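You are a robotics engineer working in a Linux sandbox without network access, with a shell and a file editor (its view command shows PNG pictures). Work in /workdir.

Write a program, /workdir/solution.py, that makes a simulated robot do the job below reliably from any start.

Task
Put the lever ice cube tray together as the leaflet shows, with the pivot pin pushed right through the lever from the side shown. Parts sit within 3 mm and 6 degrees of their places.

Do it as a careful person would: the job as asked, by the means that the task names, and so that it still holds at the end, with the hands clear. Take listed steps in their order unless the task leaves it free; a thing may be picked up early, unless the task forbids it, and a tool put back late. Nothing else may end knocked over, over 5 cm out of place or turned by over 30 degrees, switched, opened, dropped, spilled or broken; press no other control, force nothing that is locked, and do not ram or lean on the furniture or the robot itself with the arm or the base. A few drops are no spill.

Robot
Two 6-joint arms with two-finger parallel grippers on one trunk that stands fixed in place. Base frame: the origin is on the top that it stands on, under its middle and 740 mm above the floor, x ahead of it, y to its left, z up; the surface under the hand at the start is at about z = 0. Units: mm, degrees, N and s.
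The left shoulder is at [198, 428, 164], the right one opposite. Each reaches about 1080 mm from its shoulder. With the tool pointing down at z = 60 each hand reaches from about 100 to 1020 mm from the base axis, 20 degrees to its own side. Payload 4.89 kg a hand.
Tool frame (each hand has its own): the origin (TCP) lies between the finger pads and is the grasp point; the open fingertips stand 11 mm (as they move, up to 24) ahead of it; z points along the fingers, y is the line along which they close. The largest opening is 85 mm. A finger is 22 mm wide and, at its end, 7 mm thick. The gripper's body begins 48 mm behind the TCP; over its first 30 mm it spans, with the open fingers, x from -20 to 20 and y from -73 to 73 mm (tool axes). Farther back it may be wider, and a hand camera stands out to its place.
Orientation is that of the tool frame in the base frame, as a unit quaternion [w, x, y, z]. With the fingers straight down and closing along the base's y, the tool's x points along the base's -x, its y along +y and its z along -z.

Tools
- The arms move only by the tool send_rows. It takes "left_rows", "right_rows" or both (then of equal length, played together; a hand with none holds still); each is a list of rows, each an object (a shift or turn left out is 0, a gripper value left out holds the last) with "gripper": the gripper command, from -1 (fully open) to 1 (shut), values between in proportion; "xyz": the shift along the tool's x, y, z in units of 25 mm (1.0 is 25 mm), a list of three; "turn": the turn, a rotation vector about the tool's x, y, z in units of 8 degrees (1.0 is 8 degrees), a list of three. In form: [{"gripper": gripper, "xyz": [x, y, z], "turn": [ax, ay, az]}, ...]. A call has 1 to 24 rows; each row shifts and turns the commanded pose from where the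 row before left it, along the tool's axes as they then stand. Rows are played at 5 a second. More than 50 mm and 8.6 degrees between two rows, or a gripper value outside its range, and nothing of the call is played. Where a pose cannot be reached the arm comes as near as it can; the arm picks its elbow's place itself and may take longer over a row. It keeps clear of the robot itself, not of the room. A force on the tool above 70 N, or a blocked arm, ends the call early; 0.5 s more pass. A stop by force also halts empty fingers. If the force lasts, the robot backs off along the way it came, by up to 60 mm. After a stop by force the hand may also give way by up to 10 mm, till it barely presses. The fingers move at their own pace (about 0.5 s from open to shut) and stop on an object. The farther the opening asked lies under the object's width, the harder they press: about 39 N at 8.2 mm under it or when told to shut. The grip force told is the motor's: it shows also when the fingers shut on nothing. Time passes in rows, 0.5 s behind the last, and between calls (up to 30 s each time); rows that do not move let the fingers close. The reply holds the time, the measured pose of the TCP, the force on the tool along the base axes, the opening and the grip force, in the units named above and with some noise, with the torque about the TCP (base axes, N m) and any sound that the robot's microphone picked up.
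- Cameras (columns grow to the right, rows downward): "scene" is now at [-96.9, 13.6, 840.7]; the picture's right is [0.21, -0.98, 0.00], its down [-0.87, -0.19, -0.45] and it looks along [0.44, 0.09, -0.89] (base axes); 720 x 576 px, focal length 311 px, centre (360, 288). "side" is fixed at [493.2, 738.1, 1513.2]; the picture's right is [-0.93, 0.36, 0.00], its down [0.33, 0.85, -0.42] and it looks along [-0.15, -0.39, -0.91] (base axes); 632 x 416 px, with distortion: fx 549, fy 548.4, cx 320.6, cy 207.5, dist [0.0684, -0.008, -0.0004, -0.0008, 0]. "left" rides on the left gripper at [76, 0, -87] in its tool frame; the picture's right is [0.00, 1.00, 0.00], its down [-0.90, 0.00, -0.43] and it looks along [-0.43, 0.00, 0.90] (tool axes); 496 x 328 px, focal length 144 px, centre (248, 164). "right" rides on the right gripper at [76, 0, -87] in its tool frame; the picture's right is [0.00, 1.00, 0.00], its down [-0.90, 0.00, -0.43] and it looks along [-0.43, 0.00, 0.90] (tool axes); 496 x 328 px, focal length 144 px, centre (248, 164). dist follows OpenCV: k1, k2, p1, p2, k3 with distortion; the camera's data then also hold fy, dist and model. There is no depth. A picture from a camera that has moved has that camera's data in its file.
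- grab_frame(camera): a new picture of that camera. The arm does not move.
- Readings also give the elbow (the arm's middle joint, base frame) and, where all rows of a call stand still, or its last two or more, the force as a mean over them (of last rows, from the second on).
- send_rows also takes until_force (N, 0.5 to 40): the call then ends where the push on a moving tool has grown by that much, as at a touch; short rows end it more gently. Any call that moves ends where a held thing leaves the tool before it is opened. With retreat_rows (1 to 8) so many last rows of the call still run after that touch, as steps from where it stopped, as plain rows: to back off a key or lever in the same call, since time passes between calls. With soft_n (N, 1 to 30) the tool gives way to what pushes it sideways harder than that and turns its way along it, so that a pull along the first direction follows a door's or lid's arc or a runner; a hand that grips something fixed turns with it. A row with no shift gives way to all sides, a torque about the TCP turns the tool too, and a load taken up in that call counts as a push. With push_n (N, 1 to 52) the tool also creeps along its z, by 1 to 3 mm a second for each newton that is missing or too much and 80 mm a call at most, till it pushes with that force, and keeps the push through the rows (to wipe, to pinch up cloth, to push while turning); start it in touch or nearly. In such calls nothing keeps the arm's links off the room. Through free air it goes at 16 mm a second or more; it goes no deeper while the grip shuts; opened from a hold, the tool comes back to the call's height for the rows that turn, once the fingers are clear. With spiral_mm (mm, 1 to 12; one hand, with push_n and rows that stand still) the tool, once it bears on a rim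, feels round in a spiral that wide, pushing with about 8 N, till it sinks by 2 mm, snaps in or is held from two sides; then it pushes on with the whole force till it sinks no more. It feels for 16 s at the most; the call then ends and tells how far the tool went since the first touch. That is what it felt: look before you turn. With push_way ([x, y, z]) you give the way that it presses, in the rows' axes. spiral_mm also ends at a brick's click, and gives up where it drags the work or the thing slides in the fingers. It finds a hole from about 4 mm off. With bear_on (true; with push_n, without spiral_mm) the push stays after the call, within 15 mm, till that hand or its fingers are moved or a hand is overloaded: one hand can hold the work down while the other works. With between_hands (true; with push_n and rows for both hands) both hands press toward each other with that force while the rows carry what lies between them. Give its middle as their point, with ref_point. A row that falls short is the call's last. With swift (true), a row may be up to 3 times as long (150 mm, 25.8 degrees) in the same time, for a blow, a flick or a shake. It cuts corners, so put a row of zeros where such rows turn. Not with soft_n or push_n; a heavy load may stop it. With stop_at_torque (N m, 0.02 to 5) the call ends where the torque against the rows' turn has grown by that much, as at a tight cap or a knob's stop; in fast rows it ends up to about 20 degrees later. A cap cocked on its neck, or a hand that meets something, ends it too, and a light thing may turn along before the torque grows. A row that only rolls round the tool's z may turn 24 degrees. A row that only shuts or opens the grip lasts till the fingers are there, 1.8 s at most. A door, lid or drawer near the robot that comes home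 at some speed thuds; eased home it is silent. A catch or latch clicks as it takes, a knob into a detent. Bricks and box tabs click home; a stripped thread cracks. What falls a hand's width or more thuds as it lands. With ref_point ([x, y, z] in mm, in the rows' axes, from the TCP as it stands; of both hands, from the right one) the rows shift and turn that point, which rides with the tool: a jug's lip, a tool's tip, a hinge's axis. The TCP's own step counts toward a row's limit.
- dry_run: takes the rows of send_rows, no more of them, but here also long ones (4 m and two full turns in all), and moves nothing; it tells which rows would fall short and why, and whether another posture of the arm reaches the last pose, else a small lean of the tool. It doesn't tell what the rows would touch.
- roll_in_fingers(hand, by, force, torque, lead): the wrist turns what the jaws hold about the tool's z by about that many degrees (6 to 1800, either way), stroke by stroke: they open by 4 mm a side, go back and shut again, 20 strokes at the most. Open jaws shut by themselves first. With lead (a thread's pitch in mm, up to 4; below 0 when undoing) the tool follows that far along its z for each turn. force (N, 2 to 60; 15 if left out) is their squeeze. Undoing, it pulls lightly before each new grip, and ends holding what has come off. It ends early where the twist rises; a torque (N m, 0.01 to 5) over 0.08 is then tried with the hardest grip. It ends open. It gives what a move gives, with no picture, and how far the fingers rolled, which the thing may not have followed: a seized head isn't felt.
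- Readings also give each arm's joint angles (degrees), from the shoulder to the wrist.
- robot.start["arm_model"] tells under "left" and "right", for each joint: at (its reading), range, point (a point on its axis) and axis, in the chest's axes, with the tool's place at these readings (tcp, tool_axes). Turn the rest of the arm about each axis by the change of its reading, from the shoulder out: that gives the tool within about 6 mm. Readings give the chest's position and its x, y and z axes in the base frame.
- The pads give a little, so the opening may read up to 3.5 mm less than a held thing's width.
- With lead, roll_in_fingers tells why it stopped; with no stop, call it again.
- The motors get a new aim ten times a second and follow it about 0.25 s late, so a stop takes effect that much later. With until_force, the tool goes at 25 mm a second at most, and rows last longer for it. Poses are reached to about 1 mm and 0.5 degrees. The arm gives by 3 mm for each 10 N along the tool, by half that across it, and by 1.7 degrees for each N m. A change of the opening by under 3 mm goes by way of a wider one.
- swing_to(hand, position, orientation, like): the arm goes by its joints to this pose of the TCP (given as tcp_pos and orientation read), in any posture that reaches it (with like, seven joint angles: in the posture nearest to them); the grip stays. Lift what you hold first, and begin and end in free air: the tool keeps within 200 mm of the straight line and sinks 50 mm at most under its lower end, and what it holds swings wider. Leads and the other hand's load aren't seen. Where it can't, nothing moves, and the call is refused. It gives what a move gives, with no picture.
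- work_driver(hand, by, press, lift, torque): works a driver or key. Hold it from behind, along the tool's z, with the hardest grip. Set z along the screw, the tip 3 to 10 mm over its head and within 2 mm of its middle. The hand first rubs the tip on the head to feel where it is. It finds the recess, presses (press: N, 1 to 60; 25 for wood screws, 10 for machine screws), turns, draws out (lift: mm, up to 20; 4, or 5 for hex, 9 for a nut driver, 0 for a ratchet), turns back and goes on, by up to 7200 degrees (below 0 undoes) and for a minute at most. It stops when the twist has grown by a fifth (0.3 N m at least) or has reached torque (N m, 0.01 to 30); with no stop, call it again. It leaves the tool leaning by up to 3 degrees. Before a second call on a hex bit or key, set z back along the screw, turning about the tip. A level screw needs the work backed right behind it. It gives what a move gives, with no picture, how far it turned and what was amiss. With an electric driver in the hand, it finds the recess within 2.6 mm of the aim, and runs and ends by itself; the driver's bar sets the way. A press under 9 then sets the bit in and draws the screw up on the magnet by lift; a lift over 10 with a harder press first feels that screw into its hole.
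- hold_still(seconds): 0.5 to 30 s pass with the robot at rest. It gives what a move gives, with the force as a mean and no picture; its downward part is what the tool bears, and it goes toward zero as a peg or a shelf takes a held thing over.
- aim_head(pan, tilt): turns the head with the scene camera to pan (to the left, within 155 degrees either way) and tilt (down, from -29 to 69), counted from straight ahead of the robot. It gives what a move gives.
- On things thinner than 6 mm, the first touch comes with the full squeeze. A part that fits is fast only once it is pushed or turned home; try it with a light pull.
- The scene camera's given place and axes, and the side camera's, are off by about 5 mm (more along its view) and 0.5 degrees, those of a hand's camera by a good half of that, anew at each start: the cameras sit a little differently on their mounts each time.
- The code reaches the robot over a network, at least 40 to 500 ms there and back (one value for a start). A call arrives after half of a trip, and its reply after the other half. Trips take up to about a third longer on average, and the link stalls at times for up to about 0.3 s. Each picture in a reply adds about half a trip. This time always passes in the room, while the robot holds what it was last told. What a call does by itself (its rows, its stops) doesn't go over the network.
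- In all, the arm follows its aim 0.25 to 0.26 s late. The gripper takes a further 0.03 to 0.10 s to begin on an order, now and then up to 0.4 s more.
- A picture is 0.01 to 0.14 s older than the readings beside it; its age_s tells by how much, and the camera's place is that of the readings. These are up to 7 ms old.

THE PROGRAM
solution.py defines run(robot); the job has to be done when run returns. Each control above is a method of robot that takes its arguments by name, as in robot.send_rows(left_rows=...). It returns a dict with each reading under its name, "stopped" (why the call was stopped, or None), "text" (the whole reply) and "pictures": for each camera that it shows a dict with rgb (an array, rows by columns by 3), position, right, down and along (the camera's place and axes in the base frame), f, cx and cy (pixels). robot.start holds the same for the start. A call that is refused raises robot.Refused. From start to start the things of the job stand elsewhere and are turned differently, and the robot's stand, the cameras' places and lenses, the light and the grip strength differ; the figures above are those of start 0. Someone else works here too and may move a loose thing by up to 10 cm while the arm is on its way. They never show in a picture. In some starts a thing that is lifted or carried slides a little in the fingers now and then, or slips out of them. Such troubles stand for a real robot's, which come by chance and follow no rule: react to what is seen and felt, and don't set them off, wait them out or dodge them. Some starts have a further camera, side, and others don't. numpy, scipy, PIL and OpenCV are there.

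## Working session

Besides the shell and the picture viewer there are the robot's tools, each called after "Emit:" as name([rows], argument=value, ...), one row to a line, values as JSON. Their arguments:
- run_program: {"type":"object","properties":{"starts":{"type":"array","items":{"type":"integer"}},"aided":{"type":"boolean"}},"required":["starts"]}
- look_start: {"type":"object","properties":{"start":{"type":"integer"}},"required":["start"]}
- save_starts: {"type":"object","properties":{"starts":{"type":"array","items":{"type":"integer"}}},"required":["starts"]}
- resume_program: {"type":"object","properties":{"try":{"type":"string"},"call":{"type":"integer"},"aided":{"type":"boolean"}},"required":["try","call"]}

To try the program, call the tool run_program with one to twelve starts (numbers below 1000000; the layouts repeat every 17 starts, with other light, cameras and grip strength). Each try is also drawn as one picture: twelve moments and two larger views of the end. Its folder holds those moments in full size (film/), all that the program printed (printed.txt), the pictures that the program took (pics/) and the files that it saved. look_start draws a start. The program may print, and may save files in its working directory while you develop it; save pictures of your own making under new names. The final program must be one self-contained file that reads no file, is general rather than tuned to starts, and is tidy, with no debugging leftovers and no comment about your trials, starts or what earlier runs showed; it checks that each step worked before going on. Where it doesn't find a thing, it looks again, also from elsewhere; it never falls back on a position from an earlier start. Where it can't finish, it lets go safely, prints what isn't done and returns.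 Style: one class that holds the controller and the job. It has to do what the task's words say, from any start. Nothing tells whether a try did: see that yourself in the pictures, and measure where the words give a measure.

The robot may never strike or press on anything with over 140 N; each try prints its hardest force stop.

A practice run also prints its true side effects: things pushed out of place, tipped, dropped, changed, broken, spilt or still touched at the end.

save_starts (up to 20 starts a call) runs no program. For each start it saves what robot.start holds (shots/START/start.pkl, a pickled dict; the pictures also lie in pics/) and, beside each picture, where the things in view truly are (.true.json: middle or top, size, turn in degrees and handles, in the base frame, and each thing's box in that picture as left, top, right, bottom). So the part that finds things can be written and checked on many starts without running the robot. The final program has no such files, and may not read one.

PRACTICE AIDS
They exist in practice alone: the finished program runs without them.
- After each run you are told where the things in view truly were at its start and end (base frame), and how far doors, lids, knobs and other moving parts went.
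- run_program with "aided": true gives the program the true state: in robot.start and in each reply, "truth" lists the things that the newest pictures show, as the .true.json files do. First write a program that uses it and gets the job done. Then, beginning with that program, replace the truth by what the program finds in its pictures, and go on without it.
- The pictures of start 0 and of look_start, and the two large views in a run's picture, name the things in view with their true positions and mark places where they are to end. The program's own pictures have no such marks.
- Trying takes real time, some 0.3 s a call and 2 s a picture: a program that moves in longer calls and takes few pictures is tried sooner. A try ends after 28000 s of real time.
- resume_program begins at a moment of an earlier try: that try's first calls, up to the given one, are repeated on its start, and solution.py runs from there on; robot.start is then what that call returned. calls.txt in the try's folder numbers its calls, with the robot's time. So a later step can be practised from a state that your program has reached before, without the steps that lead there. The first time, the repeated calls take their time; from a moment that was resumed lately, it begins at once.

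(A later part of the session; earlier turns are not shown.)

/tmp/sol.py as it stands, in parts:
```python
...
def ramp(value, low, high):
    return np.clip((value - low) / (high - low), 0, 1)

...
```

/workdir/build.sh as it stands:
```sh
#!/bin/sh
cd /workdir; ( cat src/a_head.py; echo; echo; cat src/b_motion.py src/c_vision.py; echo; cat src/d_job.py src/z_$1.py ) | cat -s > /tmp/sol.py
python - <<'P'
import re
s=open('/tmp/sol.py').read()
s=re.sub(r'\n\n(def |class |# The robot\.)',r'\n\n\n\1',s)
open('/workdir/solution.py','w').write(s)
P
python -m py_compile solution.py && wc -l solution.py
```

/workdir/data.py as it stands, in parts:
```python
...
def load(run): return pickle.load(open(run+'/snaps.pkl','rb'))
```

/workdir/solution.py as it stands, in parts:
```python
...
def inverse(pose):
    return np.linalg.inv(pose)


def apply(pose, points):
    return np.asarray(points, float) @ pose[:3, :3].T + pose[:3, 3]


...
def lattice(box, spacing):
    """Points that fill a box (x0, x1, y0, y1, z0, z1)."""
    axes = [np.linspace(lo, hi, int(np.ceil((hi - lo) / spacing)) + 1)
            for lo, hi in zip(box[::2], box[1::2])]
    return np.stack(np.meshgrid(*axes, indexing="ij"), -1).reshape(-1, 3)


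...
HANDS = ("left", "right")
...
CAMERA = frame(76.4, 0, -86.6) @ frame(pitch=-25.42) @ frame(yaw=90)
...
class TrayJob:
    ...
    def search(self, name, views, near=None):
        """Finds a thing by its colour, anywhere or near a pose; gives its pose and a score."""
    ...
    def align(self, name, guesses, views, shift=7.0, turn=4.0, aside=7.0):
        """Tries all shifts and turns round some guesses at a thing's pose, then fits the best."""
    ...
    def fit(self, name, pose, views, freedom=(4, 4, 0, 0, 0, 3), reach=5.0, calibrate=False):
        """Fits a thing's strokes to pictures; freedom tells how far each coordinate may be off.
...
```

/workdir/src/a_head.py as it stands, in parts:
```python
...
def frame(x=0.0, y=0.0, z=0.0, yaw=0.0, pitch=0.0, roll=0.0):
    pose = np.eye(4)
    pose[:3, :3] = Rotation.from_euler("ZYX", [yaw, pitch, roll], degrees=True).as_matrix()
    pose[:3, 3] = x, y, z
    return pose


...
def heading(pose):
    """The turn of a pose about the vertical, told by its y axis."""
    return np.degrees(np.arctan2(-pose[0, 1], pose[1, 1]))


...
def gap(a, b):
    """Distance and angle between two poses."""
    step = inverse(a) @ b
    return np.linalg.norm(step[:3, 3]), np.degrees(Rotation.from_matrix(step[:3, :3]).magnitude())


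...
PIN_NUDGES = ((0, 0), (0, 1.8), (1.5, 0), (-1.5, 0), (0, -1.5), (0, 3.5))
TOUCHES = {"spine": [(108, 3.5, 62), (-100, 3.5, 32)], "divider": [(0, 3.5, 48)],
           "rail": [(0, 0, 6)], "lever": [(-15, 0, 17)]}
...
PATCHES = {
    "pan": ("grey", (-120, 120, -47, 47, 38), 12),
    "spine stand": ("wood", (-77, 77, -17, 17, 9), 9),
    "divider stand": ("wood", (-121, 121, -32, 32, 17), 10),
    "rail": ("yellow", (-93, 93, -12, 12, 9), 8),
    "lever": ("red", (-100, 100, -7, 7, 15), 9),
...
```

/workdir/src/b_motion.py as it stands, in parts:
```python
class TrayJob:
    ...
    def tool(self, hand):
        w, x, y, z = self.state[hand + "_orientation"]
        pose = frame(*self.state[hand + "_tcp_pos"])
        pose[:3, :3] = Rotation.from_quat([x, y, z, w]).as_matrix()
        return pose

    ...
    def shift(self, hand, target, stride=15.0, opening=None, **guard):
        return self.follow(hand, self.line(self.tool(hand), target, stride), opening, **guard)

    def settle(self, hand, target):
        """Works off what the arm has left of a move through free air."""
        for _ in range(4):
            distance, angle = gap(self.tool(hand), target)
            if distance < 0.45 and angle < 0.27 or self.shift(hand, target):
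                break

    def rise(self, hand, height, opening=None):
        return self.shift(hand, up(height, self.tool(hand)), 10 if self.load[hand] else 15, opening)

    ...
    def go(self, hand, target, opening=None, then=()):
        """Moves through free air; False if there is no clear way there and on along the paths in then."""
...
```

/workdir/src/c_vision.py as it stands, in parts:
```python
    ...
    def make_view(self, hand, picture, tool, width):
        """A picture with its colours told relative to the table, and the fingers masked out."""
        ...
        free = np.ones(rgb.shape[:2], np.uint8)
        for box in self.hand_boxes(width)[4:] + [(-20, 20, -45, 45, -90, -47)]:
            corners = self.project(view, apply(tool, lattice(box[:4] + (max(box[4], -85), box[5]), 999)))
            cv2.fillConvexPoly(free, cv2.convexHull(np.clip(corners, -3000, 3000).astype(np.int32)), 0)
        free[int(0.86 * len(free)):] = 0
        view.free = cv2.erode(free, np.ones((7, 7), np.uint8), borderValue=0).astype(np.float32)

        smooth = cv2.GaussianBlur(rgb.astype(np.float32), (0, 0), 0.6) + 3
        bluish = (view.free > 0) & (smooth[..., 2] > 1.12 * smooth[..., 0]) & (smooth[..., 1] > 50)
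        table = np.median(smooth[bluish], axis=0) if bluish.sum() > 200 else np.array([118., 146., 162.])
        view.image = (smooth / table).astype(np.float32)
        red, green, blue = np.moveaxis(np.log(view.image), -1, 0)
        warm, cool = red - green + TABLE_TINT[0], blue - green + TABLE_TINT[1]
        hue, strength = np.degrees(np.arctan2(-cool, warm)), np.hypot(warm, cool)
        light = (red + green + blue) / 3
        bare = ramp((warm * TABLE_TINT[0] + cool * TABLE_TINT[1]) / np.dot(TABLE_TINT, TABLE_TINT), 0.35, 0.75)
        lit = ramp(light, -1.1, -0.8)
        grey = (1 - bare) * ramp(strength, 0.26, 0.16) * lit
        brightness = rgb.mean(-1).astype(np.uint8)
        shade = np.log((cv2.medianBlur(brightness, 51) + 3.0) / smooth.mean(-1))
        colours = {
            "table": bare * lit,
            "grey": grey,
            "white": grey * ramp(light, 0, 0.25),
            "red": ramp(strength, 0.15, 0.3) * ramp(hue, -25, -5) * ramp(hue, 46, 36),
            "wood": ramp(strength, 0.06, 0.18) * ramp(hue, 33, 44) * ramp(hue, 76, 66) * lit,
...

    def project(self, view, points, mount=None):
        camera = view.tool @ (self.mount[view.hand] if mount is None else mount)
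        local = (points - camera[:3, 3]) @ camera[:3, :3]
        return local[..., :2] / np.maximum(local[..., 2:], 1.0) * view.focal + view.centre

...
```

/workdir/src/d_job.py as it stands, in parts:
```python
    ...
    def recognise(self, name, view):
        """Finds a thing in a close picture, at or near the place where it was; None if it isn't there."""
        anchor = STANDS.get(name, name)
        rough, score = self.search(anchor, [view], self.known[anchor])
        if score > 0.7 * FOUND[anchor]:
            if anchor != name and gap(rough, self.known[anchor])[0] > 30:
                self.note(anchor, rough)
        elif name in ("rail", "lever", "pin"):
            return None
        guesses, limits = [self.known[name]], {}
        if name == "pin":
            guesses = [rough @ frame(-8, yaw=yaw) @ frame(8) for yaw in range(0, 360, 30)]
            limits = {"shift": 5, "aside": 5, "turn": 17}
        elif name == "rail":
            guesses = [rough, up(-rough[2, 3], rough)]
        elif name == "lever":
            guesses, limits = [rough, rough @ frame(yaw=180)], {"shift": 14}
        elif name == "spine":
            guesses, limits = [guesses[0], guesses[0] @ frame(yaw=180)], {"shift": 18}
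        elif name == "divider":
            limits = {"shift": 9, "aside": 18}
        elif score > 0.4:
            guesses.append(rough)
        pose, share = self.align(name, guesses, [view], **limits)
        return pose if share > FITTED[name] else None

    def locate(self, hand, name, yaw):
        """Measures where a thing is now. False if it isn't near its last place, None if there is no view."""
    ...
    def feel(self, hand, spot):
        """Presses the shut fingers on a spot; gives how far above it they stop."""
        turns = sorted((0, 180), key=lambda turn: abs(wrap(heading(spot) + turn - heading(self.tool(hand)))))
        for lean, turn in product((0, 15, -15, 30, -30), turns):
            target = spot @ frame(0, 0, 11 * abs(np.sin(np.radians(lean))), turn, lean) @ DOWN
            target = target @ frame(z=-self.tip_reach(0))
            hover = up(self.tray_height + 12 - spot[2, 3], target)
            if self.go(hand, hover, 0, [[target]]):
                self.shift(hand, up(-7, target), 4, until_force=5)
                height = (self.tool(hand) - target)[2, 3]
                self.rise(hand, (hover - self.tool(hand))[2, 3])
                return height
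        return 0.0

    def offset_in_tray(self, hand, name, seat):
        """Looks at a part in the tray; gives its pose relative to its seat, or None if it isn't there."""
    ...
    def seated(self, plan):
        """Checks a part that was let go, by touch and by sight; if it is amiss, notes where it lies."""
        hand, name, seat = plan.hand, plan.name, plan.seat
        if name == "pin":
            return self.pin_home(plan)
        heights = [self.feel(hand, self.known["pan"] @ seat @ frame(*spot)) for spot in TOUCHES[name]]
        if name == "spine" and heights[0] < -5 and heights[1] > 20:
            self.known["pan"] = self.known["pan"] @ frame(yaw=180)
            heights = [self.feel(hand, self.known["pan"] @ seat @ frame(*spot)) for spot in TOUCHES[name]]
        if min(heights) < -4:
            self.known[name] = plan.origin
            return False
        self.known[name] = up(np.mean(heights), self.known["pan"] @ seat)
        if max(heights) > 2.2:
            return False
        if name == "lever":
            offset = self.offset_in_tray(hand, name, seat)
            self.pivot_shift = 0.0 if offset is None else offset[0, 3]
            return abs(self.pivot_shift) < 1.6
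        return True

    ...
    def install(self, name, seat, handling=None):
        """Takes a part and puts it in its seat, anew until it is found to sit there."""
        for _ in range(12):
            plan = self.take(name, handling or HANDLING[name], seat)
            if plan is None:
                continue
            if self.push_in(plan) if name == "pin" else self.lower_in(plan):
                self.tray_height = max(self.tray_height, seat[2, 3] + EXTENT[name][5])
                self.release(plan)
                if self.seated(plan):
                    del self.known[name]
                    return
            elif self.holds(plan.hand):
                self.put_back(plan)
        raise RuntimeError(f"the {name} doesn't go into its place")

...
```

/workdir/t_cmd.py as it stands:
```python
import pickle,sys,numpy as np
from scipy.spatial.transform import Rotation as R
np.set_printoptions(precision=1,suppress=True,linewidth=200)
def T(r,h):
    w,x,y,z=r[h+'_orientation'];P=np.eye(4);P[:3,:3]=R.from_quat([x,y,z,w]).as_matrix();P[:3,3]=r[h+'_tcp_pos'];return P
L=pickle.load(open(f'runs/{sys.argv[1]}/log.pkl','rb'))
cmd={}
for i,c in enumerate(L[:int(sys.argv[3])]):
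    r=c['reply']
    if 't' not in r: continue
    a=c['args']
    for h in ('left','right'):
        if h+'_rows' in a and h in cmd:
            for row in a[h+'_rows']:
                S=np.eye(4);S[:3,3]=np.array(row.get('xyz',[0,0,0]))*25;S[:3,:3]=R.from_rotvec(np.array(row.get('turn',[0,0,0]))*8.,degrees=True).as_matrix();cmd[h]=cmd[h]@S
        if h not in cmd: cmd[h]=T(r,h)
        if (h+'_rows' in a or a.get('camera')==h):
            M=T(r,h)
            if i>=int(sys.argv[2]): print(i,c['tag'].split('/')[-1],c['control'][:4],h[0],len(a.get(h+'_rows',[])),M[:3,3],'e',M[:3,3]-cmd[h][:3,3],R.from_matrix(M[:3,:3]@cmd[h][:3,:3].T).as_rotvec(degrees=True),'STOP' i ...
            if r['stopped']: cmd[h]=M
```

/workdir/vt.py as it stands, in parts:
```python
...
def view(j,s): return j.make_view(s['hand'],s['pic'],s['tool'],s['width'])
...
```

```bash
cd /workdir && python t_cmd.py 014_start6 10 64; python - <<'E'
import pickle
L=pickle.load(open('/workdir/runs/014_start6/log.pkl','rb'))
for i in (47,48,50): print(L[i]['args']); print(L[i]['reply']['text'][600:]); print()
E
```

```text
10 go send r 24 [ 378.3 -329.4  331.9] e [-1.6 -0.8 -0. ] [-0.2 -0.  -0.1] 
12 go send r 8 [ 331.8 -128.5  330.9] e [0.4 0.7 0.2] [-0.2 -0.2 -0.2] 
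14 go send r 8 [250.2  29.5 160.5] e [4.  0.5 2.3] [-0.1 -0.  -0.2] 
17 go send r 24 [261.7 -20.3 155.4] e [ 0.7 -0.3 -0.9] [-0.2 -0.  -0.1] 
18 go send r 14 [267.8 -47.1 153.4] e [ 1.3 -0.7 -1.8] [ 0.3 -0.1 -0.1] 
20 go send r 13 [300.1  29.8 156.4] e [ 0.9  0.2 -2.7] [-0.2 -0.3 -0.1] 
22 go send r 13 [279.6 106.6 159.3] e [ 2.1  0.2 -1.4] [-0.1 -0.2  0. ] 
24 go send r 13 [246.7  30.8 227.9] e [ 0.6 -0.5 -1.1] [-0.1 -0.2 -0.1] 
26 go send r 12 [ 374.7 -301.2  180. ] e [-0.2  0.3 -0.3] [ 0.2 -0.   0.2] 
28 go send r 4 [ 379.2 -337.3  106.1] e [-0.4 -0.2 -1.6] [-0.1  0.1 -0.2] 
29 settle send r 2 [ 380.1 -336.1  107.4] e [ 0.2  0.3 -1.5] [ 0.2 -0.  -0. ] 
30 settle send r 2 [ 379.7 -335.9  108.5] e [ 0.4  1.1 -0.3] [-0.1  0.1  0.1] 
31 settle send r 2 [ 379.3 -337.4  106.9] e [ 0.1  0.3 -0.7] [ 0.2 -0.  -0.3] 
32 settle send r 2 [ 379.7 -336.4  107. ] e [ 0.3  0.5 -1. ] [-0.1  0.1 -0.2] 
33 pick send r 15 [ 379.3 -336.5   33.3] e [ 0.1  0.5 -0.9] [ 0.2 -0.   0. ] 
34 pick send r 1 [ 379.3 -336.5   33.3] e [ 0.1  0.5 -0.9] [ 0.2 -0.   0. ] 
35 pick send r 6 [ 379.1 -337.4   75. ] e [-0.2 -0.6  0.8] [ 0.2 -0.   0. ] 
36 go send r 19 [250.3  31.3 155.5] e [ 1.9  0.9 -0.2] [-0.1 -0.2 -0.2] 
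38 go send r 4 [279.9  29.5  85.8] e [ 0.5  2.7 -0.3] [-0.2 -0.2 -0.4] 
39 lower_in send r 2 [280.8  26.5  85.5] e [-0.2  1.6 -0.8] [-0.2 -0.1 -0.2] 
40 settle send r 2 [282.2  27.3  86.7] e [ 0.5  1.3 -0.1] [-0.3  0.   0.1] 
41 settle send r 2 [280.8  27.4  86.5] e [-0.2  1.1  0.4] [ 0.2 -0.  -0.1] 
42 settle send r 2 [282.   27.1  85.3] e [ 0.3  0.7 -0.3] [ 0.2 -0.  -0.3] 
43 settle send r 2 [282.   27.3  86.1] e [ 0.8  0.4 -0.2] [ 0.2  0.1 -0. ] 
44 lower_in send r 15 [282.5  26.6  32.5] e [ 1.7 -0.4  3.3] [ 0.1 -0.1 -0. ] STOP
45 release send r 1 [282.4  26.1  32.5] e [-0.1 -0.5  0. ] [0. 0. 0.] 
46 release send r 6 [282.5  26.2 103.9] e [ 0.  -0.4 -2.1] [0. 0. 0.] 
47 go send r 6 [383.1  23.2 101.7] e [ 0.4 -2.5 -2.2] [-0.2  0.2  0.2] 
48 feel send r 5 [382.6  27.5  84.4] e [ 0.3 -0.4 -0.6] [-0.  -0.1 -0.1] 
49 feel send r 3 [380.6  27.1 103.4] e [-1.8 -0.8  1. ] [-0.  -0.1 -0.1] 
50 go send r 8 [179.   37.9  99.7] e [ 2.3  0.3 -1.6] [-0.  -0.2 -0.4] 
51 feel send r 12 [173.7  37.4  59.6] e [1.1 0.6 5.2] [-0.1 -0.2  0. ] STOP
52 feel send r 4 [174.9  36.7 102.9] e [ 1.2 -0.7  1.1] [ 0.  -0.  -0.1] 
53 go send r 14 [ 370.6 -300.5  178.8] e [-2.8  0.4 -0.5] [ 0.4  0.3 -0.2] 
55 go send r 23 [ 260.9 -792.2  324.8] e [-2.7 -2.4  1.6] [-0.1 -0.1 -0.2] 
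56 go send l 24 [379.2 332.  331. ] e [-3.2  2.8  1.4] [ 0.  -0.1  0.2] 
58 go send l 8 [331.2 127.6 329.1] e [-1.4  0.2  0.4] [0.  0.  0.2] 
60 go send l 24 [379.9 689.4 321.6] e [-3.1  3.1  0.1] [-0.1 -0.2  0.3] 
61 go send l 7 [258.7 792.2 321.8] e [-5.2  2.2  2.2] [-0.1  0.2 -0. ] 
62 go send r 24 [ 379.5 -329.8  331.3] e [-2.2 -1.7  1.6] [0.3 0.  0.1] 
{'right_rows': [{'xyz': [0.6788776501212237, -0.09071804535682616, -0.8974271781723075], 'turn': [0.013800245717990451, -0.007175013690310414, -0.0897965599488653], 'gripper': 1.0}, {'xyz': [0.6904703172911241, -0.05984384272894772, -0.8979044715709427], 'turn': [0.00022767790649594303, -0.00725962976076156, -0.0898446929262828]}, {'xyz': [0.8651818753721864, -0.0289791583244164, 0.6295859851733826], 'turn': [-9.778928709520551e-05, -0.004839790299525985, 0.057883474866411135]}, {'xyz': [0.8797280075026948, 0.002948619444249516, 0.6290202658943843], 'turn': [-5.867359011968706e-05, -0.004839790299525977, 0.057883527732553584]}, {'xyz': [0.8931620189495788, 0.03562623677646684, 0.6284344232756053], 'turn': [-1.955786635030904e-05, -0.00483979029952598, 0.05788355416562616]}, {}]}
allow a turn about the tool's z of: [310.0, -30.0]
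chest position: [-0.1, 0.0, 164.0]
chest axes: [[1.0, 0.0, 0.0], [0.0, 1.0, 0.0], [0.0, 0.0, 1.0]]

{'right_rows': [{'xyz': [-0.0037863801077537575, -0.017147887769707496, 0.15104517588260194], 'turn': [0.00588876422271148, 0.0055615159203223526, 0.004522684631758562]}, {'xyz': [-0.003914464817719363, -0.017021258357769114, 0.15105623329011622], 'turn': [0.0058887642227114755, 0.005561515920322349, 0.0045226846317586375]}, {'xyz': [-0.004042478042015319, -0.01689453907670412, 0.1510670871081942], 'turn': [0.00588876422271148, 0.005561515920322349, 0.004522684631758637]}, {'xyz': [-0.004170419565857628, -0.01676773013912765, 0.1510777373186238], 'turn': [0.005888764222711474, 0.005561515920322351, 0.0045226846317585594]}, {'xyz': [-0.004298289174587353, -0.016640831757802912, 0.15108818390353804], 'turn': [0.00588876422271148, 0.005561515920322347, 0.004522684631758611]}], 'until_force': 5}
llow a turn about the tool's z of: [310.0, -30.0]
chest position: [-0.1, 0.0, 164.0]
chest axes: [[1.0, 0.0, 0.0], [0.0, 1.0, 0.0], [0.0, 0.0, 1.0]]

{'right_rows': [{'xyz': [-1.0059398890330271, -0.17716999415108234, -0.6051849916593182], 'turn': [-0.030673991829342634, -0.006744265878625661, 0.12850151522933403], 'gripper': 1.0}, {'xyz': [-1.001072173134926, -0.10460823465419622, -0.604909282829895], 'turn': [-0.0005670405079344588, -0.00701396034288156, 0.128663813110332]}, {'xyz': [-0.991464072811691, -0.03592520684038959, -0.6038886246290406], 'turn': [-0.0004410320701902622, -0.0070139603428815535, 0.12866430674332455]}, {'xyz': [-1.3603092319597818, 0.05642848926752833, 0.46187833568857856], 'turn': [0.00027056899905693153, -0.005260517074715723, -0.1052459588728795]}, {'xyz': [-1.3260245173409964, 0.12849092722797878, 0.46295218544898487], 'turn': [0.0001932636750244831, -0.00526051707471572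, -0.10524612922006685]}, {'xyz': [-1.2880444727563896, 0.19751006267255578, 0.4639813461299946], 'turn': [0.00011595824672250255, -0.005260517074715725, -0.10524624278490935]}, {'xyz': [-1.2465790522798021, 0.2633013234010849, 0.4649575218644668], 'turn': [3.86527558587822e-05, -0.005260517074715722, -0.10524629956734936]}, {}]}
low a turn about the tool's z of: [290.0, -50.0]
chest position: [-0.1, 0.0, 164.0]
chest axes: [[1.0, 0.0, 0.0], [0.0, 1.0, 0.0], [0.0, 0.0, 1.0]]
```

```bash
cd /workdir && python - <<'E'
import pickle,numpy as np
from solution import *
np.set_printoptions(precision=2,suppress=True,linewidth=200)
for run in ('014_start6','014_start0'):
    S=pickle.load(open(f'/workdir/runs/{run}/snaps.pkl','rb'))
    for s in S[:22]:
        p=s['pic']; print(s['hand'],s['tag'][-12:],apply(inverse(s['tool']),p['position']),p['position'],p.get('age_s'))
print(p.keys())
L=pickle.load(open('/workdir/runs/014_start6/log.pkl','rb'))
print([ (c['reply'].keys(), c['reply']['text']) for c in L if c['control']=='grab_frame'][0])
E
```

```text
left seek [ 76.37  -0.44 -86.19] [404.4 404.6 418.3] 0.021
left seek [ 75.79  -0.47 -86.33] [401.1 155.7 418. ] 0.03
right seek [ 76.41  -0.71 -86.36] [ 404.6 -401.1  418.3] 0.028
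right seek [ 76.78  -0.55 -86.45] [ 403.9 -154.4  417.5] 0.016
right cate/inspect [ 76.91  -0.42 -86.56] [327.2  25.9 246.9] 0.03
right take/use [ 77.01  -0.33 -86.56] [327.3  25.8 246.9] 0.035
right take/use [ 76.73   0.6  -86.37] [272.4  29.  240.2] 0.029
right take/use [ 75.79   0.36 -86.53] [224.1  34.8 242.6] 0.023
right take/use [ 75.93  -0.96 -86.21] [276.7  30.6 245.4] 0.026
right take/use [ 77.08  -0.71 -86.5 ] [323.7  27.2 314.4] 0.036
right cate/inspect [ 75.45  -0.87 -86.55] [ 388.5 -375.9  266.1] 0.029
right cate/inspect [ 77.05  -0.36 -86.39] [326.9  27.4 242.2] 0.021
right cate/inspect [ 75.83  -1.03 -86.77] [ 384.  -375.8  265. ] 0.042
left missing/seek [ 76.41  -0.5  -86.6 ] [404.8 404.  417.6] 0.048
left missing/seek [ 75.77  -0.44 -86.45] [402.4 154.  415.4] 0.047
right missing/seek [ 75.96  -0.62 -86.51] [ 406.3 -401.5  417.3] 0.031
right missing/seek [ 76.93  -0.42 -86.4 ] [ 402.3 -155.8  413.1] 0.03
right cate/inspect [ 75.64  -0.56 -86.65] [ 389.8 -376.1  266.2] 0.045
left missing/seek [ 76.6   -0.37 -86.35] [408.5 400.7 415.7] 0.025
left missing/seek [ 76.21  -0.62 -86.53] [401.2 159.  415. ] 0.033
right missing/seek [ 75.98  -1.16 -86.61] [ 408.7 -405.2  417.2] 0.028
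right missing/seek [ 76.86  -0.21 -86.58] [ 403.1 -152.3  415.4] 0.046
left seek [ 76.29  -0.25 -86.4 ] [405.4 401.2 415. ] 0.026
left seek [ 75.97  -0.56 -86.47] [401.1 155.8 417.1] 0.043
right seek [ 75.74  -0.46 -86.87] [ 405.  -401.8  418.7] 0.027
right seek [ 76.65  -0.52 -86.43] [ 402.6 -154.8  417.2] 0.024
right cate/inspect [ 76.72  -0.69 -86.77] [285.  113.2 243.1] 0.025
right take/use [ 76.98  -0.59 -86.87] [285.2 113.  243.2] 0.038
right take/use [ 77.21  -0.1  -86.82] [303.8 157.8 243.1] 0.034
right take/use [ 76.03   0.36 -86.72] [283.9 111.9 244.3] 0.052
right take/use [ 75.52   0.1  -86.48] [263.3  67.2 244.2] 0.036
right take/use [ 76.36  -0.8  -86.72] [283.1 113.1 314.8] 0.02
right cate/inspect [ 77.13   0.18 -86.47] [ 528.5 -161.9  265.7] 0.024
right cate/inspect [ 77.11   0.18 -86.4 ] [298.1 153.9 243.1] 0.024
left cate/inspect [ 76.29   0.44 -86.58] [258.1  63.4 241. ] 0.054
left take/use [ 76.07   0.44 -86.68] [258.2  63.6 241.1] 0.033
left take/use [ 75.96  -0.09 -86.42] [279.  107.2 246.6] 0.034
left take/use [ 76.23  -0.41 -86.65] [298.1 152.9 244.1] 0.051
left take/use [ 77.    0.  -86.7] [278.6 106.6 243.5] 0.036
left take/use [ 76.37   0.45 -86.58] [258.5  62.3 314. ] 0.053
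left cate/inspect [ 76.89  -0.16 -86.56] [402.3 340.  202.5] 0.029
left cate/inspect [ 77.11  -0.3  -86.54] [278.7 109.5 245.6] 0.023
left cate/inspect [ 76.92   0.37 -86.46] [381.  375.3 203.4] 0.042
left cate/inspect [ 76.84  -0.29 -86.57] [280.3 107.5 243.8] 0.055
dict_keys(['position', 'right', 'down', 'along', 'f', 'cx', 'cy', 'age_s', 'rgb'])
(dict_keys(['stopped', 'text', 'taken', 'truth']), 'taken')
```

```bash
cd /workdir && cat > t_cmd2.py <<'E'
import pickle,sys,numpy as np
from scipy.spatial.transform import Rotation as R
np.set_printoptions(precision=2,suppress=True,linewidth=200)
def T(r,h):
    w,x,y,z=r[h+'_orientation'];P=np.eye(4);P[:3,:3]=R.from_quat([x,y,z,w]).as_matrix();P[:3,3]=r[h+'_tcp_pos'];return P
for run in sys.argv[1:]:
  L=pickle.load(open(f'runs/{run}/log.pkl','rb'))
  cmd={};D=[];prev={}
  for i,c in enumerate(L):
    r=c['reply']
    if 't' not in r: continue
    a=c['args']
    for h in ('left','right'):
        step=0;tot=0
        if h+'_rows' in a and h in cmd:
            for row in a[h+'_rows']:
                S=np.eye(4);S[:3,3]=np.array(row.get('xyz',[0,0,0]))*25;S[:3,:3]=R.from_rotvec(np.array(row.get('turn',[0,0,0]))*8.,degrees=True).as_matrix();cmd[h]=cmd[h]@S
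                if 'xyz' in row: step=np.linalg.norm(S[:3,3]); tot+=step
        if h not in cmd: cmd[h]=T(r,h)
        if h+'_rows' in a and tot>0:
            M=T(r,h);e=M[:3,3]-cmd[h][:3,3]
            if r['stopped']: cmd[h]=M; prev.pop(h,None); continue
            if h in prev: D.append((prev[h][0],step,tot,*(e-prev[h][1])))
            prev[h]=(step,e)
  D=np.array(D);print(run)
  B=[(0,2.5),(2.5,8),(8,20),(20,60)]
  for a0,a1 in B:
    print('  prev',a0,a1,end=': ')
    for b0,b1 in B:
        m=(D[:,0]>=a0)&(D[:,0]<a1)&(D[:,1]>=b0)&(D[:,1]<b1)
        print(f'{m.sum():4d} {np.sqrt((D[m,3:]**2).mean()) if m.sum() else 0:.2f}',end=' | ')
    print()
E
python t_cmd2.py 014_start0 014_start2 014_start6 014_start1
```

```text
014_start0
  prev 0 2.5:  286 0.42 |   14 0.51 |    0 0.00 |    0 0.00 | 
  prev 2.5 8:   42 0.41 |    3 0.48 |   15 0.52 |    1 0.88 | 
  prev 8 20:   46 0.39 |    3 0.47 |    2 0.60 |  123 0.75 | 
  prev 20 60:   23 0.50 |   49 0.54 |   49 0.57 |  115 0.72 | 
014_start2
  prev 0 2.5:  303 0.47 |   17 0.77 |    0 0.00 |    0 0.00 | 
  prev 2.5 8:   49 0.50 |    4 1.04 |   18 0.82 |    1 1.69 | 
  prev 8 20:   53 0.46 |    7 0.68 |   11 1.20 |  113 0.99 | 
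  prev 20 60:   15 0.52 |   47 0.78 |   49 0.82 |  114 1.09 | 
014_start6
  prev 0 2.5:    7 0.56 |    2 0.54 |    0 0.00 |    0 0.00 | 
  prev 2.5 8:    1 0.60 |    1 1.02 |    3 1.23 |    0 0.00 | 
  prev 8 20:    0 0.00 |    0 0.00 |    0 0.00 |   19 1.70 | 
  prev 20 60:    2 1.93 |    2 1.22 |   12 1.68 |   73 2.01 | 
014_start1
  prev 0 2.5:    8 0.57 |    2 0.85 |    0 0.00 |    0 0.00 | 
  prev 2.5 8:    1 1.30 |    2 0.37 |    4 0.81 |    0 0.00 | 
  prev 8 20:    0 0.00 |    0 0.00 |    0 0.00 |   10 1.21 | 
  prev 20 60:    2 0.36 |    3 1.34 |    2 1.53 |   11 1.56 | 
```

```bash
cd /workdir && python - <<'E'
import re
p='src/c_vision.py'; s=open(p).read()
old=s[s.index("        bluish = "):s.index("        view.image = ")]
new='''        table = self.table_colour(view, smooth)
'''
s=s.replace(old,new)
s=s.replace('''    def project(self, view, points, mount=None):''','''    def table_colour(self, view, picture):
        """The table is the bluest of the large things in a picture, whatever the camera's cast."""
        grid = self.project(view, lattice((40, 640, -640, 640, 0, 0), 1280))[[0, 1, 3, 2]]
        usable = (view.free > 0) & (picture[..., 1] > 45)
        colours = picture[usable][::5] if usable.sum() > 500 else picture.reshape(-1, 3)
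        blueness = np.log(colours[:, 2] / colours[:, 0])
        level = np.percentile(blueness, 78)
        for _ in range(3):
            alike = np.abs(blueness - level) < 0.09
            level = np.median(blueness[alike])
        return np.median(colours[alike], axis=0)

    def project(self, view, points, mount=None):''')
s=s.replace("        grid = self.project(view, lattice((40, 640, -640, 640, 0, 0), 1280))[[0, 1, 3, 2]]\n","")
open(p,'w').write(s)
E
./build.sh debug; cat data.py | head -50; cat > t_table.py <<'E'
import pickle,glob,numpy as np,cv2
from solution import *
np.set_printoptions(precision=2,suppress=True,linewidth=200)
j=TrayJob.__new__(TrayJob); j.mount={h:CAMERA for h in HANDS}
for run in sorted(glob.glob('runs/01[2-4]_*')):
    try: S=pickle.load(open(run+'/snaps.pkl','rb'))
    except Exception as e: continue
    out={}
    for i,s in enumerate(S[:40]):
        if 'pic' not in s or s.get('hand') not in HANDS: continue
        v=j.make_view(s['hand'],s['pic'],s['tool'],s['width'])
        sm=cv2.GaussianBlur(s['pic']['rgb'][...,:3].astype(np.float32),(0,0),.6)+3
        t=j.table_colour(v,sm); out.setdefault(s['hand'],[]).append((np.log(t[2]/t[0]),np.log(t[1]/t[0]),t[1],i))
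    for h,o in out.items():
        o=np.array(o); m=np.median(o,0); bad=o[np.abs(o[:,0]-m[0])>0.06]
        print(run,h,len(o),m[:3],o[:,:3].std(0),[(int(b[3]),round(b[0],2)) for b in bad])
E
python t_table.py
```

```text
1216 solution.py
import pickle,glob,numpy as np,cv2,sys
exec(open('src/a_head.py').read())
NAMES={'ice cube pan':'pan','slotted spine':'spine','link rail':'rail','pivot pin':'pin'}
def true_pose(t):
    n=NAMES.get(t['name'],t['name']); x,y,_=t['centre']; T=frame(x,y,t['foot_top_z'][0],t['yaw'])
    if n=='divider': T=T@frame(yaw=90)
    if n=='pin': T=T@frame(yaw=90)@frame(-4); T[2,3]=t['centre'][2]-7.5 if t['centre'][2]>10 else 0
    if n=='leaflet': T=T@frame(yaw=90)@frame(-96)@frame(yaw=180,pitch=65)
    return n,T
def truths(s):
    D={}
    for t in s['truth']:
        n,T=true_pose(t); D.setdefault(n,[]).append(T)
    return D
RUNS=sorted(glob.glob('runs/01[23]_*'))
def load(run): return pickle.load(open(run+'/snaps.pkl','rb'))
runs/012_start17 left 23 [  0.39   0.24 163.86] [0.01 0.   9.36] []
runs/012_start17 right 17 [  0.36   0.22 141.66] [0.01 0.   8.23] []
runs/012_start18 left 10 [  0.36   0.24 145.15] [0.01 0.01 6.73] []
runs/012_start18 right 8 [  0.35   0.23 122.11] [0.01 0.01 6.99] []
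runs/012_start19 left 23 [  0.34   0.23 154.09] [0.01 0.   8.48] []
runs/012_start19 right 17 [  0.3    0.17 135.56] [0.01 0.   8.4 ] []
runs/012_start21 left 23 [  0.25   0.17 149.92] [ 0.01  0.   11.56] []
runs/012_start21 right 17 [  0.27   0.19 158.64] [ 0.01  0.01 10.29] []
runs/012_start22 left 23 [  0.29   0.18 146.86] [ 0.01  0.01 12.75] []
runs/012_start22 right 17 [  0.29   0.18 170.67] [0.01 0.01 8.93] []
runs/012_start25 left 23 [  0.38   0.25 143.97] [0.01 0.   7.81] []
runs/012_start25 right 17 [  0.39   0.25 157.05] [ 0.01  0.01 11.36] []
runs/013_start18 left 31 [  0.36   0.24 142.92] [0.   0.   5.31] []
runs/013_start18 right 9 [  0.35   0.23 123.31] [0.01 0.01 6.59] []
runs/013_start20 left 29 [  0.26   0.2  155.96] [0.01 0.01 8.7 ] []
runs/013_start20 right 11 [  0.3    0.22 134.  ] [0.01 0.01 6.73] []
runs/013_start21 left 29 [  0.25   0.17 159.71] [0.   0.   9.97] []
runs/013_start21 right 11 [  0.28   0.19 158.75] [ 0.01  0.01 10.41] []
runs/013_start23 left 23 [  0.3    0.21 157.9 ] [0.01 0.01 8.17] []
runs/013_start23 right 9 [  0.32   0.23 109.06] [0.01 0.01 6.48] []
runs/013_start24 left 29 [  0.24   0.19 161.08] [ 0.01  0.01 16.29] []
runs/013_start24 right 11 [  0.27   0.2  154.8 ] [ 0.01  0.01 15.64] []
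runs/013_start26 left 29 [  0.32   0.19 164.7 ] [ 0.01  0.01 11.25] []
runs/013_start26 right 11 [  0.37   0.24 173.88] [ 0.01  0.01 11.2 ] []
runs/013_start27 left 31 [  0.33   0.21 132.16] [0.   0.   6.86] []
runs/013_start27 right 9 [  0.35   0.23 116.88] [0.01 0.01 7.56] []
runs/013_start29 left 31 [  0.15   0.11 160.62] [ 0.01  0.01 10.77] []
runs/013_start29 right 9 [  0.28   0.2  143.36] [0.01 0.01 7.39] []
runs/013_start30 left 29 [  0.27   0.18 147.41] [0.01 0.   4.74] []
runs/013_start30 right 11 [  0.27   0.19 140.04] [0.01 0.01 7.28] []
runs/013_start31 left 31 [  0.23   0.19 145.75] [0.01 0.   8.12] []
runs/013_start31 right 9 [  0.25   0.2  154.27] [0.01 0.01 5.55] []
runs/013_start32 left 5 [  0.27   0.17 154.81] [ 0.01  0.   12.78] []
runs/013_start32 right 9 [  0.36   0.22 135.5 ] [ 0.01  0.01 10.16] []
runs/013_start33 left 29 [  0.43   0.27 141.83] [0.   0.   8.71] []
runs/013_start33 right 11 [  0.43   0.28 165.44] [0.01 0.01 6.77] []
runs/014_start0 left 30 [  0.29   0.21 135.98] [0.01 0.   7.2 ] []
runs/014_start0 right 10 [  0.34   0.24 153.98] [0.01 0.01 7.31] []
runs/014_start1 left 11 [  0.41   0.24 141.58] [0.01 0.01 5.86] []
runs/014_start1 right 10 [  0.36   0.22 116.51] [0.01 0.01 6.3 ] []
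runs/014_start2 left 30 [  0.37   0.24 155.48] [0.01 0.   6.73] []
runs/014_start2 right 10 [  0.36   0.23 138.7 ] [0.   0.   6.33] []
runs/014_start3 left 11 [  0.01   0.01 128.28] [0.01 0.   5.76] []
runs/014_start3 right 9 [  0.36   0.22 127.51] [0.01 0.01 5.39] []
runs/014_start5 left 2 [  0.22   0.17 170.15] [ 0.    0.   10.46] []
runs/014_start5 right 11 [  0.21   0.15 175.52] [0.01 0.   6.16] []
runs/014_start6 left 14 [  0.3    0.22 134.02] [0.   0.   5.49] []
runs/014_start6 right 26 [  0.27   0.2  121.17] [0.01 0.01 9.82] []
```

```bash
cd /workdir && python - <<'E'
p='src/a_head.py'; s=open(p).read()
s=s.replace('''TOUCHES = {"spine": [(108, 3.5, 62), (-100, 3.5, 32)], "divider": [(0, 3.5, 48)],''','''TOUCHES = {"spine": [(108, 0, 62), (-100, 0, 32)], "divider": [(0, 0, 48)],''')
open(p,'w').write(s)
p='src/b_motion.py'; s=open(p).read()
old=s[s.index("    def settle("):s.index("    def rise(")]
s=s.replace(old,'''    def settle(self, hand, target):
        """Works off in small steps what the arm has left of a quick move through free air."""
        for attempt in range(3):
            distance, angle = gap(self.tool(hand), target)
            if attempt and distance < 1.1 and angle < 0.6 or self.shift(hand, target, distance / 2.5):
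                break

''')
open(p,'w').write(s)
p='src/d_job.py'; s=open(p).read()
s=s.replace('''        pose, share = self.align(name, guesses, [view], **limits)
        return pose''','''        pose, share = self.align(name, guesses, [view], **limits)
        if view.hand not in self.calibrated:
            share = self.fit(name, pose, [view], (4, 4, 6, 0, 0, 3))[1]
        return pose''')
s=s.replace('''            if self.go(hand, hover, 0, [[target]]):
                self.shift''','''            if self.go(hand, hover, 0, [[target]]):
                self.settle(hand, hover)
                self.shift''')
old=s[s.index("        heights = [self.feel(hand, self.known[\"pan\"] @ seat @ frame(*spot)) for spot in TOUCHES[name]]\n        if name == \"spine\""):s.index("        if min(heights) < -4:")]
s=s.replace(old,'''
        def touch():
            return [self.feel(hand, self.known["pan"] @ seat @ frame(*spot)) for spot in TOUCHES[name]]

        heights = touch()
        if name == "spine" and heights[0] < -4 and heights[1] > 20:
            self.known["pan"] = self.known["pan"] @ frame(yaw=180)
            heights = touch()
        if min(heights) < -4 and self.offset_in_tray(hand, name, seat) is not None:
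            heights = touch()
''')
open(p,'w').write(s)
E
./build.sh debug; cat > t_s3.py <<'E'
import pickle,glob,numpy as np,cv2
from solution import *
np.set_printoptions(precision=2,suppress=True,linewidth=200)
j=TrayJob.__new__(TrayJob); j.mount={h:CAMERA for h in HANDS}; j.known={}; j.tray_height=38; j.calibrated=set(); j.perch={}
S=pickle.load(open('runs/014_start3/snaps.pkl','rb'))
V=[j.make_view(s['hand'],s['pic'],s['tool'],s['width']) for s in S[:15]]
for n in PATCHES:
    for vs in (V[:4],V[:2]):
        p,sc=j.search(n,vs); print(n,round(sc,2),None if p is None else (p[:3,3],round(heading(p))))
print(j.search('pan',[V[14]]))
cv2.imwrite('v/a.png',np.vstack([np.hstack([V[i].colour[c]*255 for c in ('table','grey','wood')]) for i in (1,14)]))
for run,idx in (('014_start5',(4,7)),('014_start1',(12,15)),('014_start0',(4,))):
    S=pickle.load(open(f'runs/{run}/snaps.pkl','rb'))
    for i in idx:
        s=S[i]; v=j.make_view(s['hand'],s['pic'],s['tool'],s['width']); 
        p,sh=j.align('pan',[s['known']['pan']],[v]); print(run,sh,j.fit('pan',p,[v],(4,4,6,0,0,3))[1], j.fit('pan',p@frame(30,20),[v],(4,4,6,0,0,3))[1])
E
python t_s3.py
```

```text
1225 solution.py
pan 0.84 (array([372.94, -14.05,   0.  ]), 11)
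pan 0.84 (array([370.49, -14.1 ,   0.  ]), 12)
spine stand 0.79 (array([ 471.62, -447.94,    0.  ]), 103)
spine stand 0.5 (array([838.19, 347.02,   0.  ]), 90)
divider stand 0.56 (array([365.65, 216.1 ,   0.  ]), 94)
divider stand 0.63 (array([364.27, 208.34,   0.  ]), 95)
rail 0.6 (array([ 341.05, -425.89,   12.  ]), 66)
rail 0.44 (array([ 336.84, -420.53,   12.  ]), 67)
lever 0.66 (array([ 192.  , -492.52,    0.  ]), 79)
lever 0.42 (array([418.52, 549.48,   0.  ]), 180)
pin 0.69 (array([ 411.34, -248.82,    0.  ]), 23)
pin 0.89 (array([ 405.05, -252.3 ,    0.  ]), 20)
leaflet 0.63 (array([556.53, -35.75,   0.  ]), 172)
leaflet 0.54 (array([553.37, -30.88,   0.  ]), 171)
(array([[  0.98,  -0.2 ,   0.  , 375.1 ],
       [  0.2 ,   0.98,   0.  ,  -9.4 ],
       [  0.  ,   0.  ,   1.  ,   0.  ],
       [  0.  ,   0.  ,   0.  ,   1.  ]]), np.float64(0.9975126688114189))
014_start5 0.4725065651070337 0.9415394780880988 0.011646033907124171
014_start5 0.4337486904399518 0.88529480962124 0.016506255142948123
014_start1 0.47370055570500924 0.9557563041556317 0.006433405792187287
014_start1 0.46108082716132837 0.9407277943574016 0.00831874332095037
014_start0 0.5053259736314609 0.870638020016879 0.02408335624415958[ WARN:0@4.392] global loadsave.cpp:1063 imwrite_ Unsupported depth image for selected encoder is fallbacked to CV_8U.
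```

View /workdir/v/a.png

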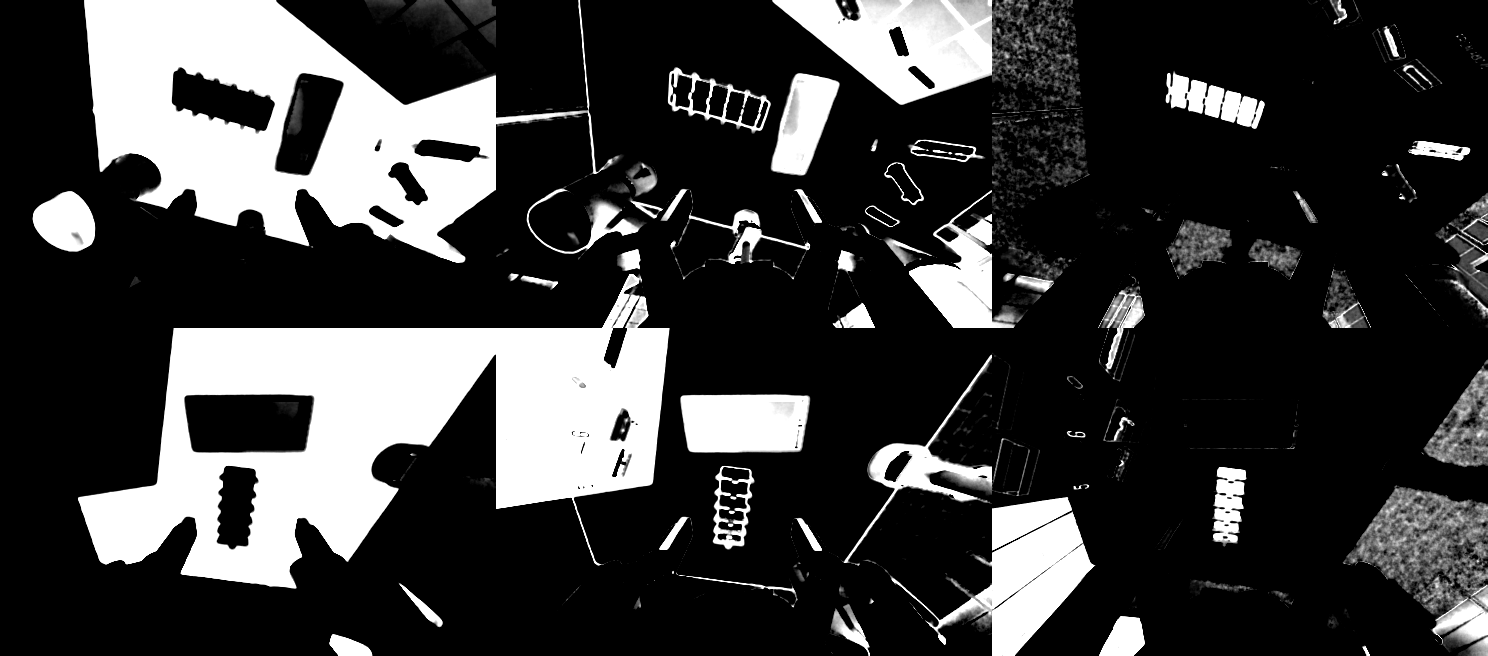

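```bash
cd /workdir && python - <<'E'
p='src/c_vision.py'; s=open(p).read()
s=s.replace('''        lit = ramp(light, -1.1, -0.8)
''','''        bare *= smooth.max(-1) < 252
        lit = ramp(light, -1.1, -0.8)
''')
open(p,'w').write(s)
p='src/d_job.py'; s=open(p).read()
s=s.replace("        for _ in range(12):\n            plan = self.take","        for _ in range(7):\n            plan = self.take")
open(p,'w').write(s)
E
./build.sh debug
```

```text
1226 solution.py
```

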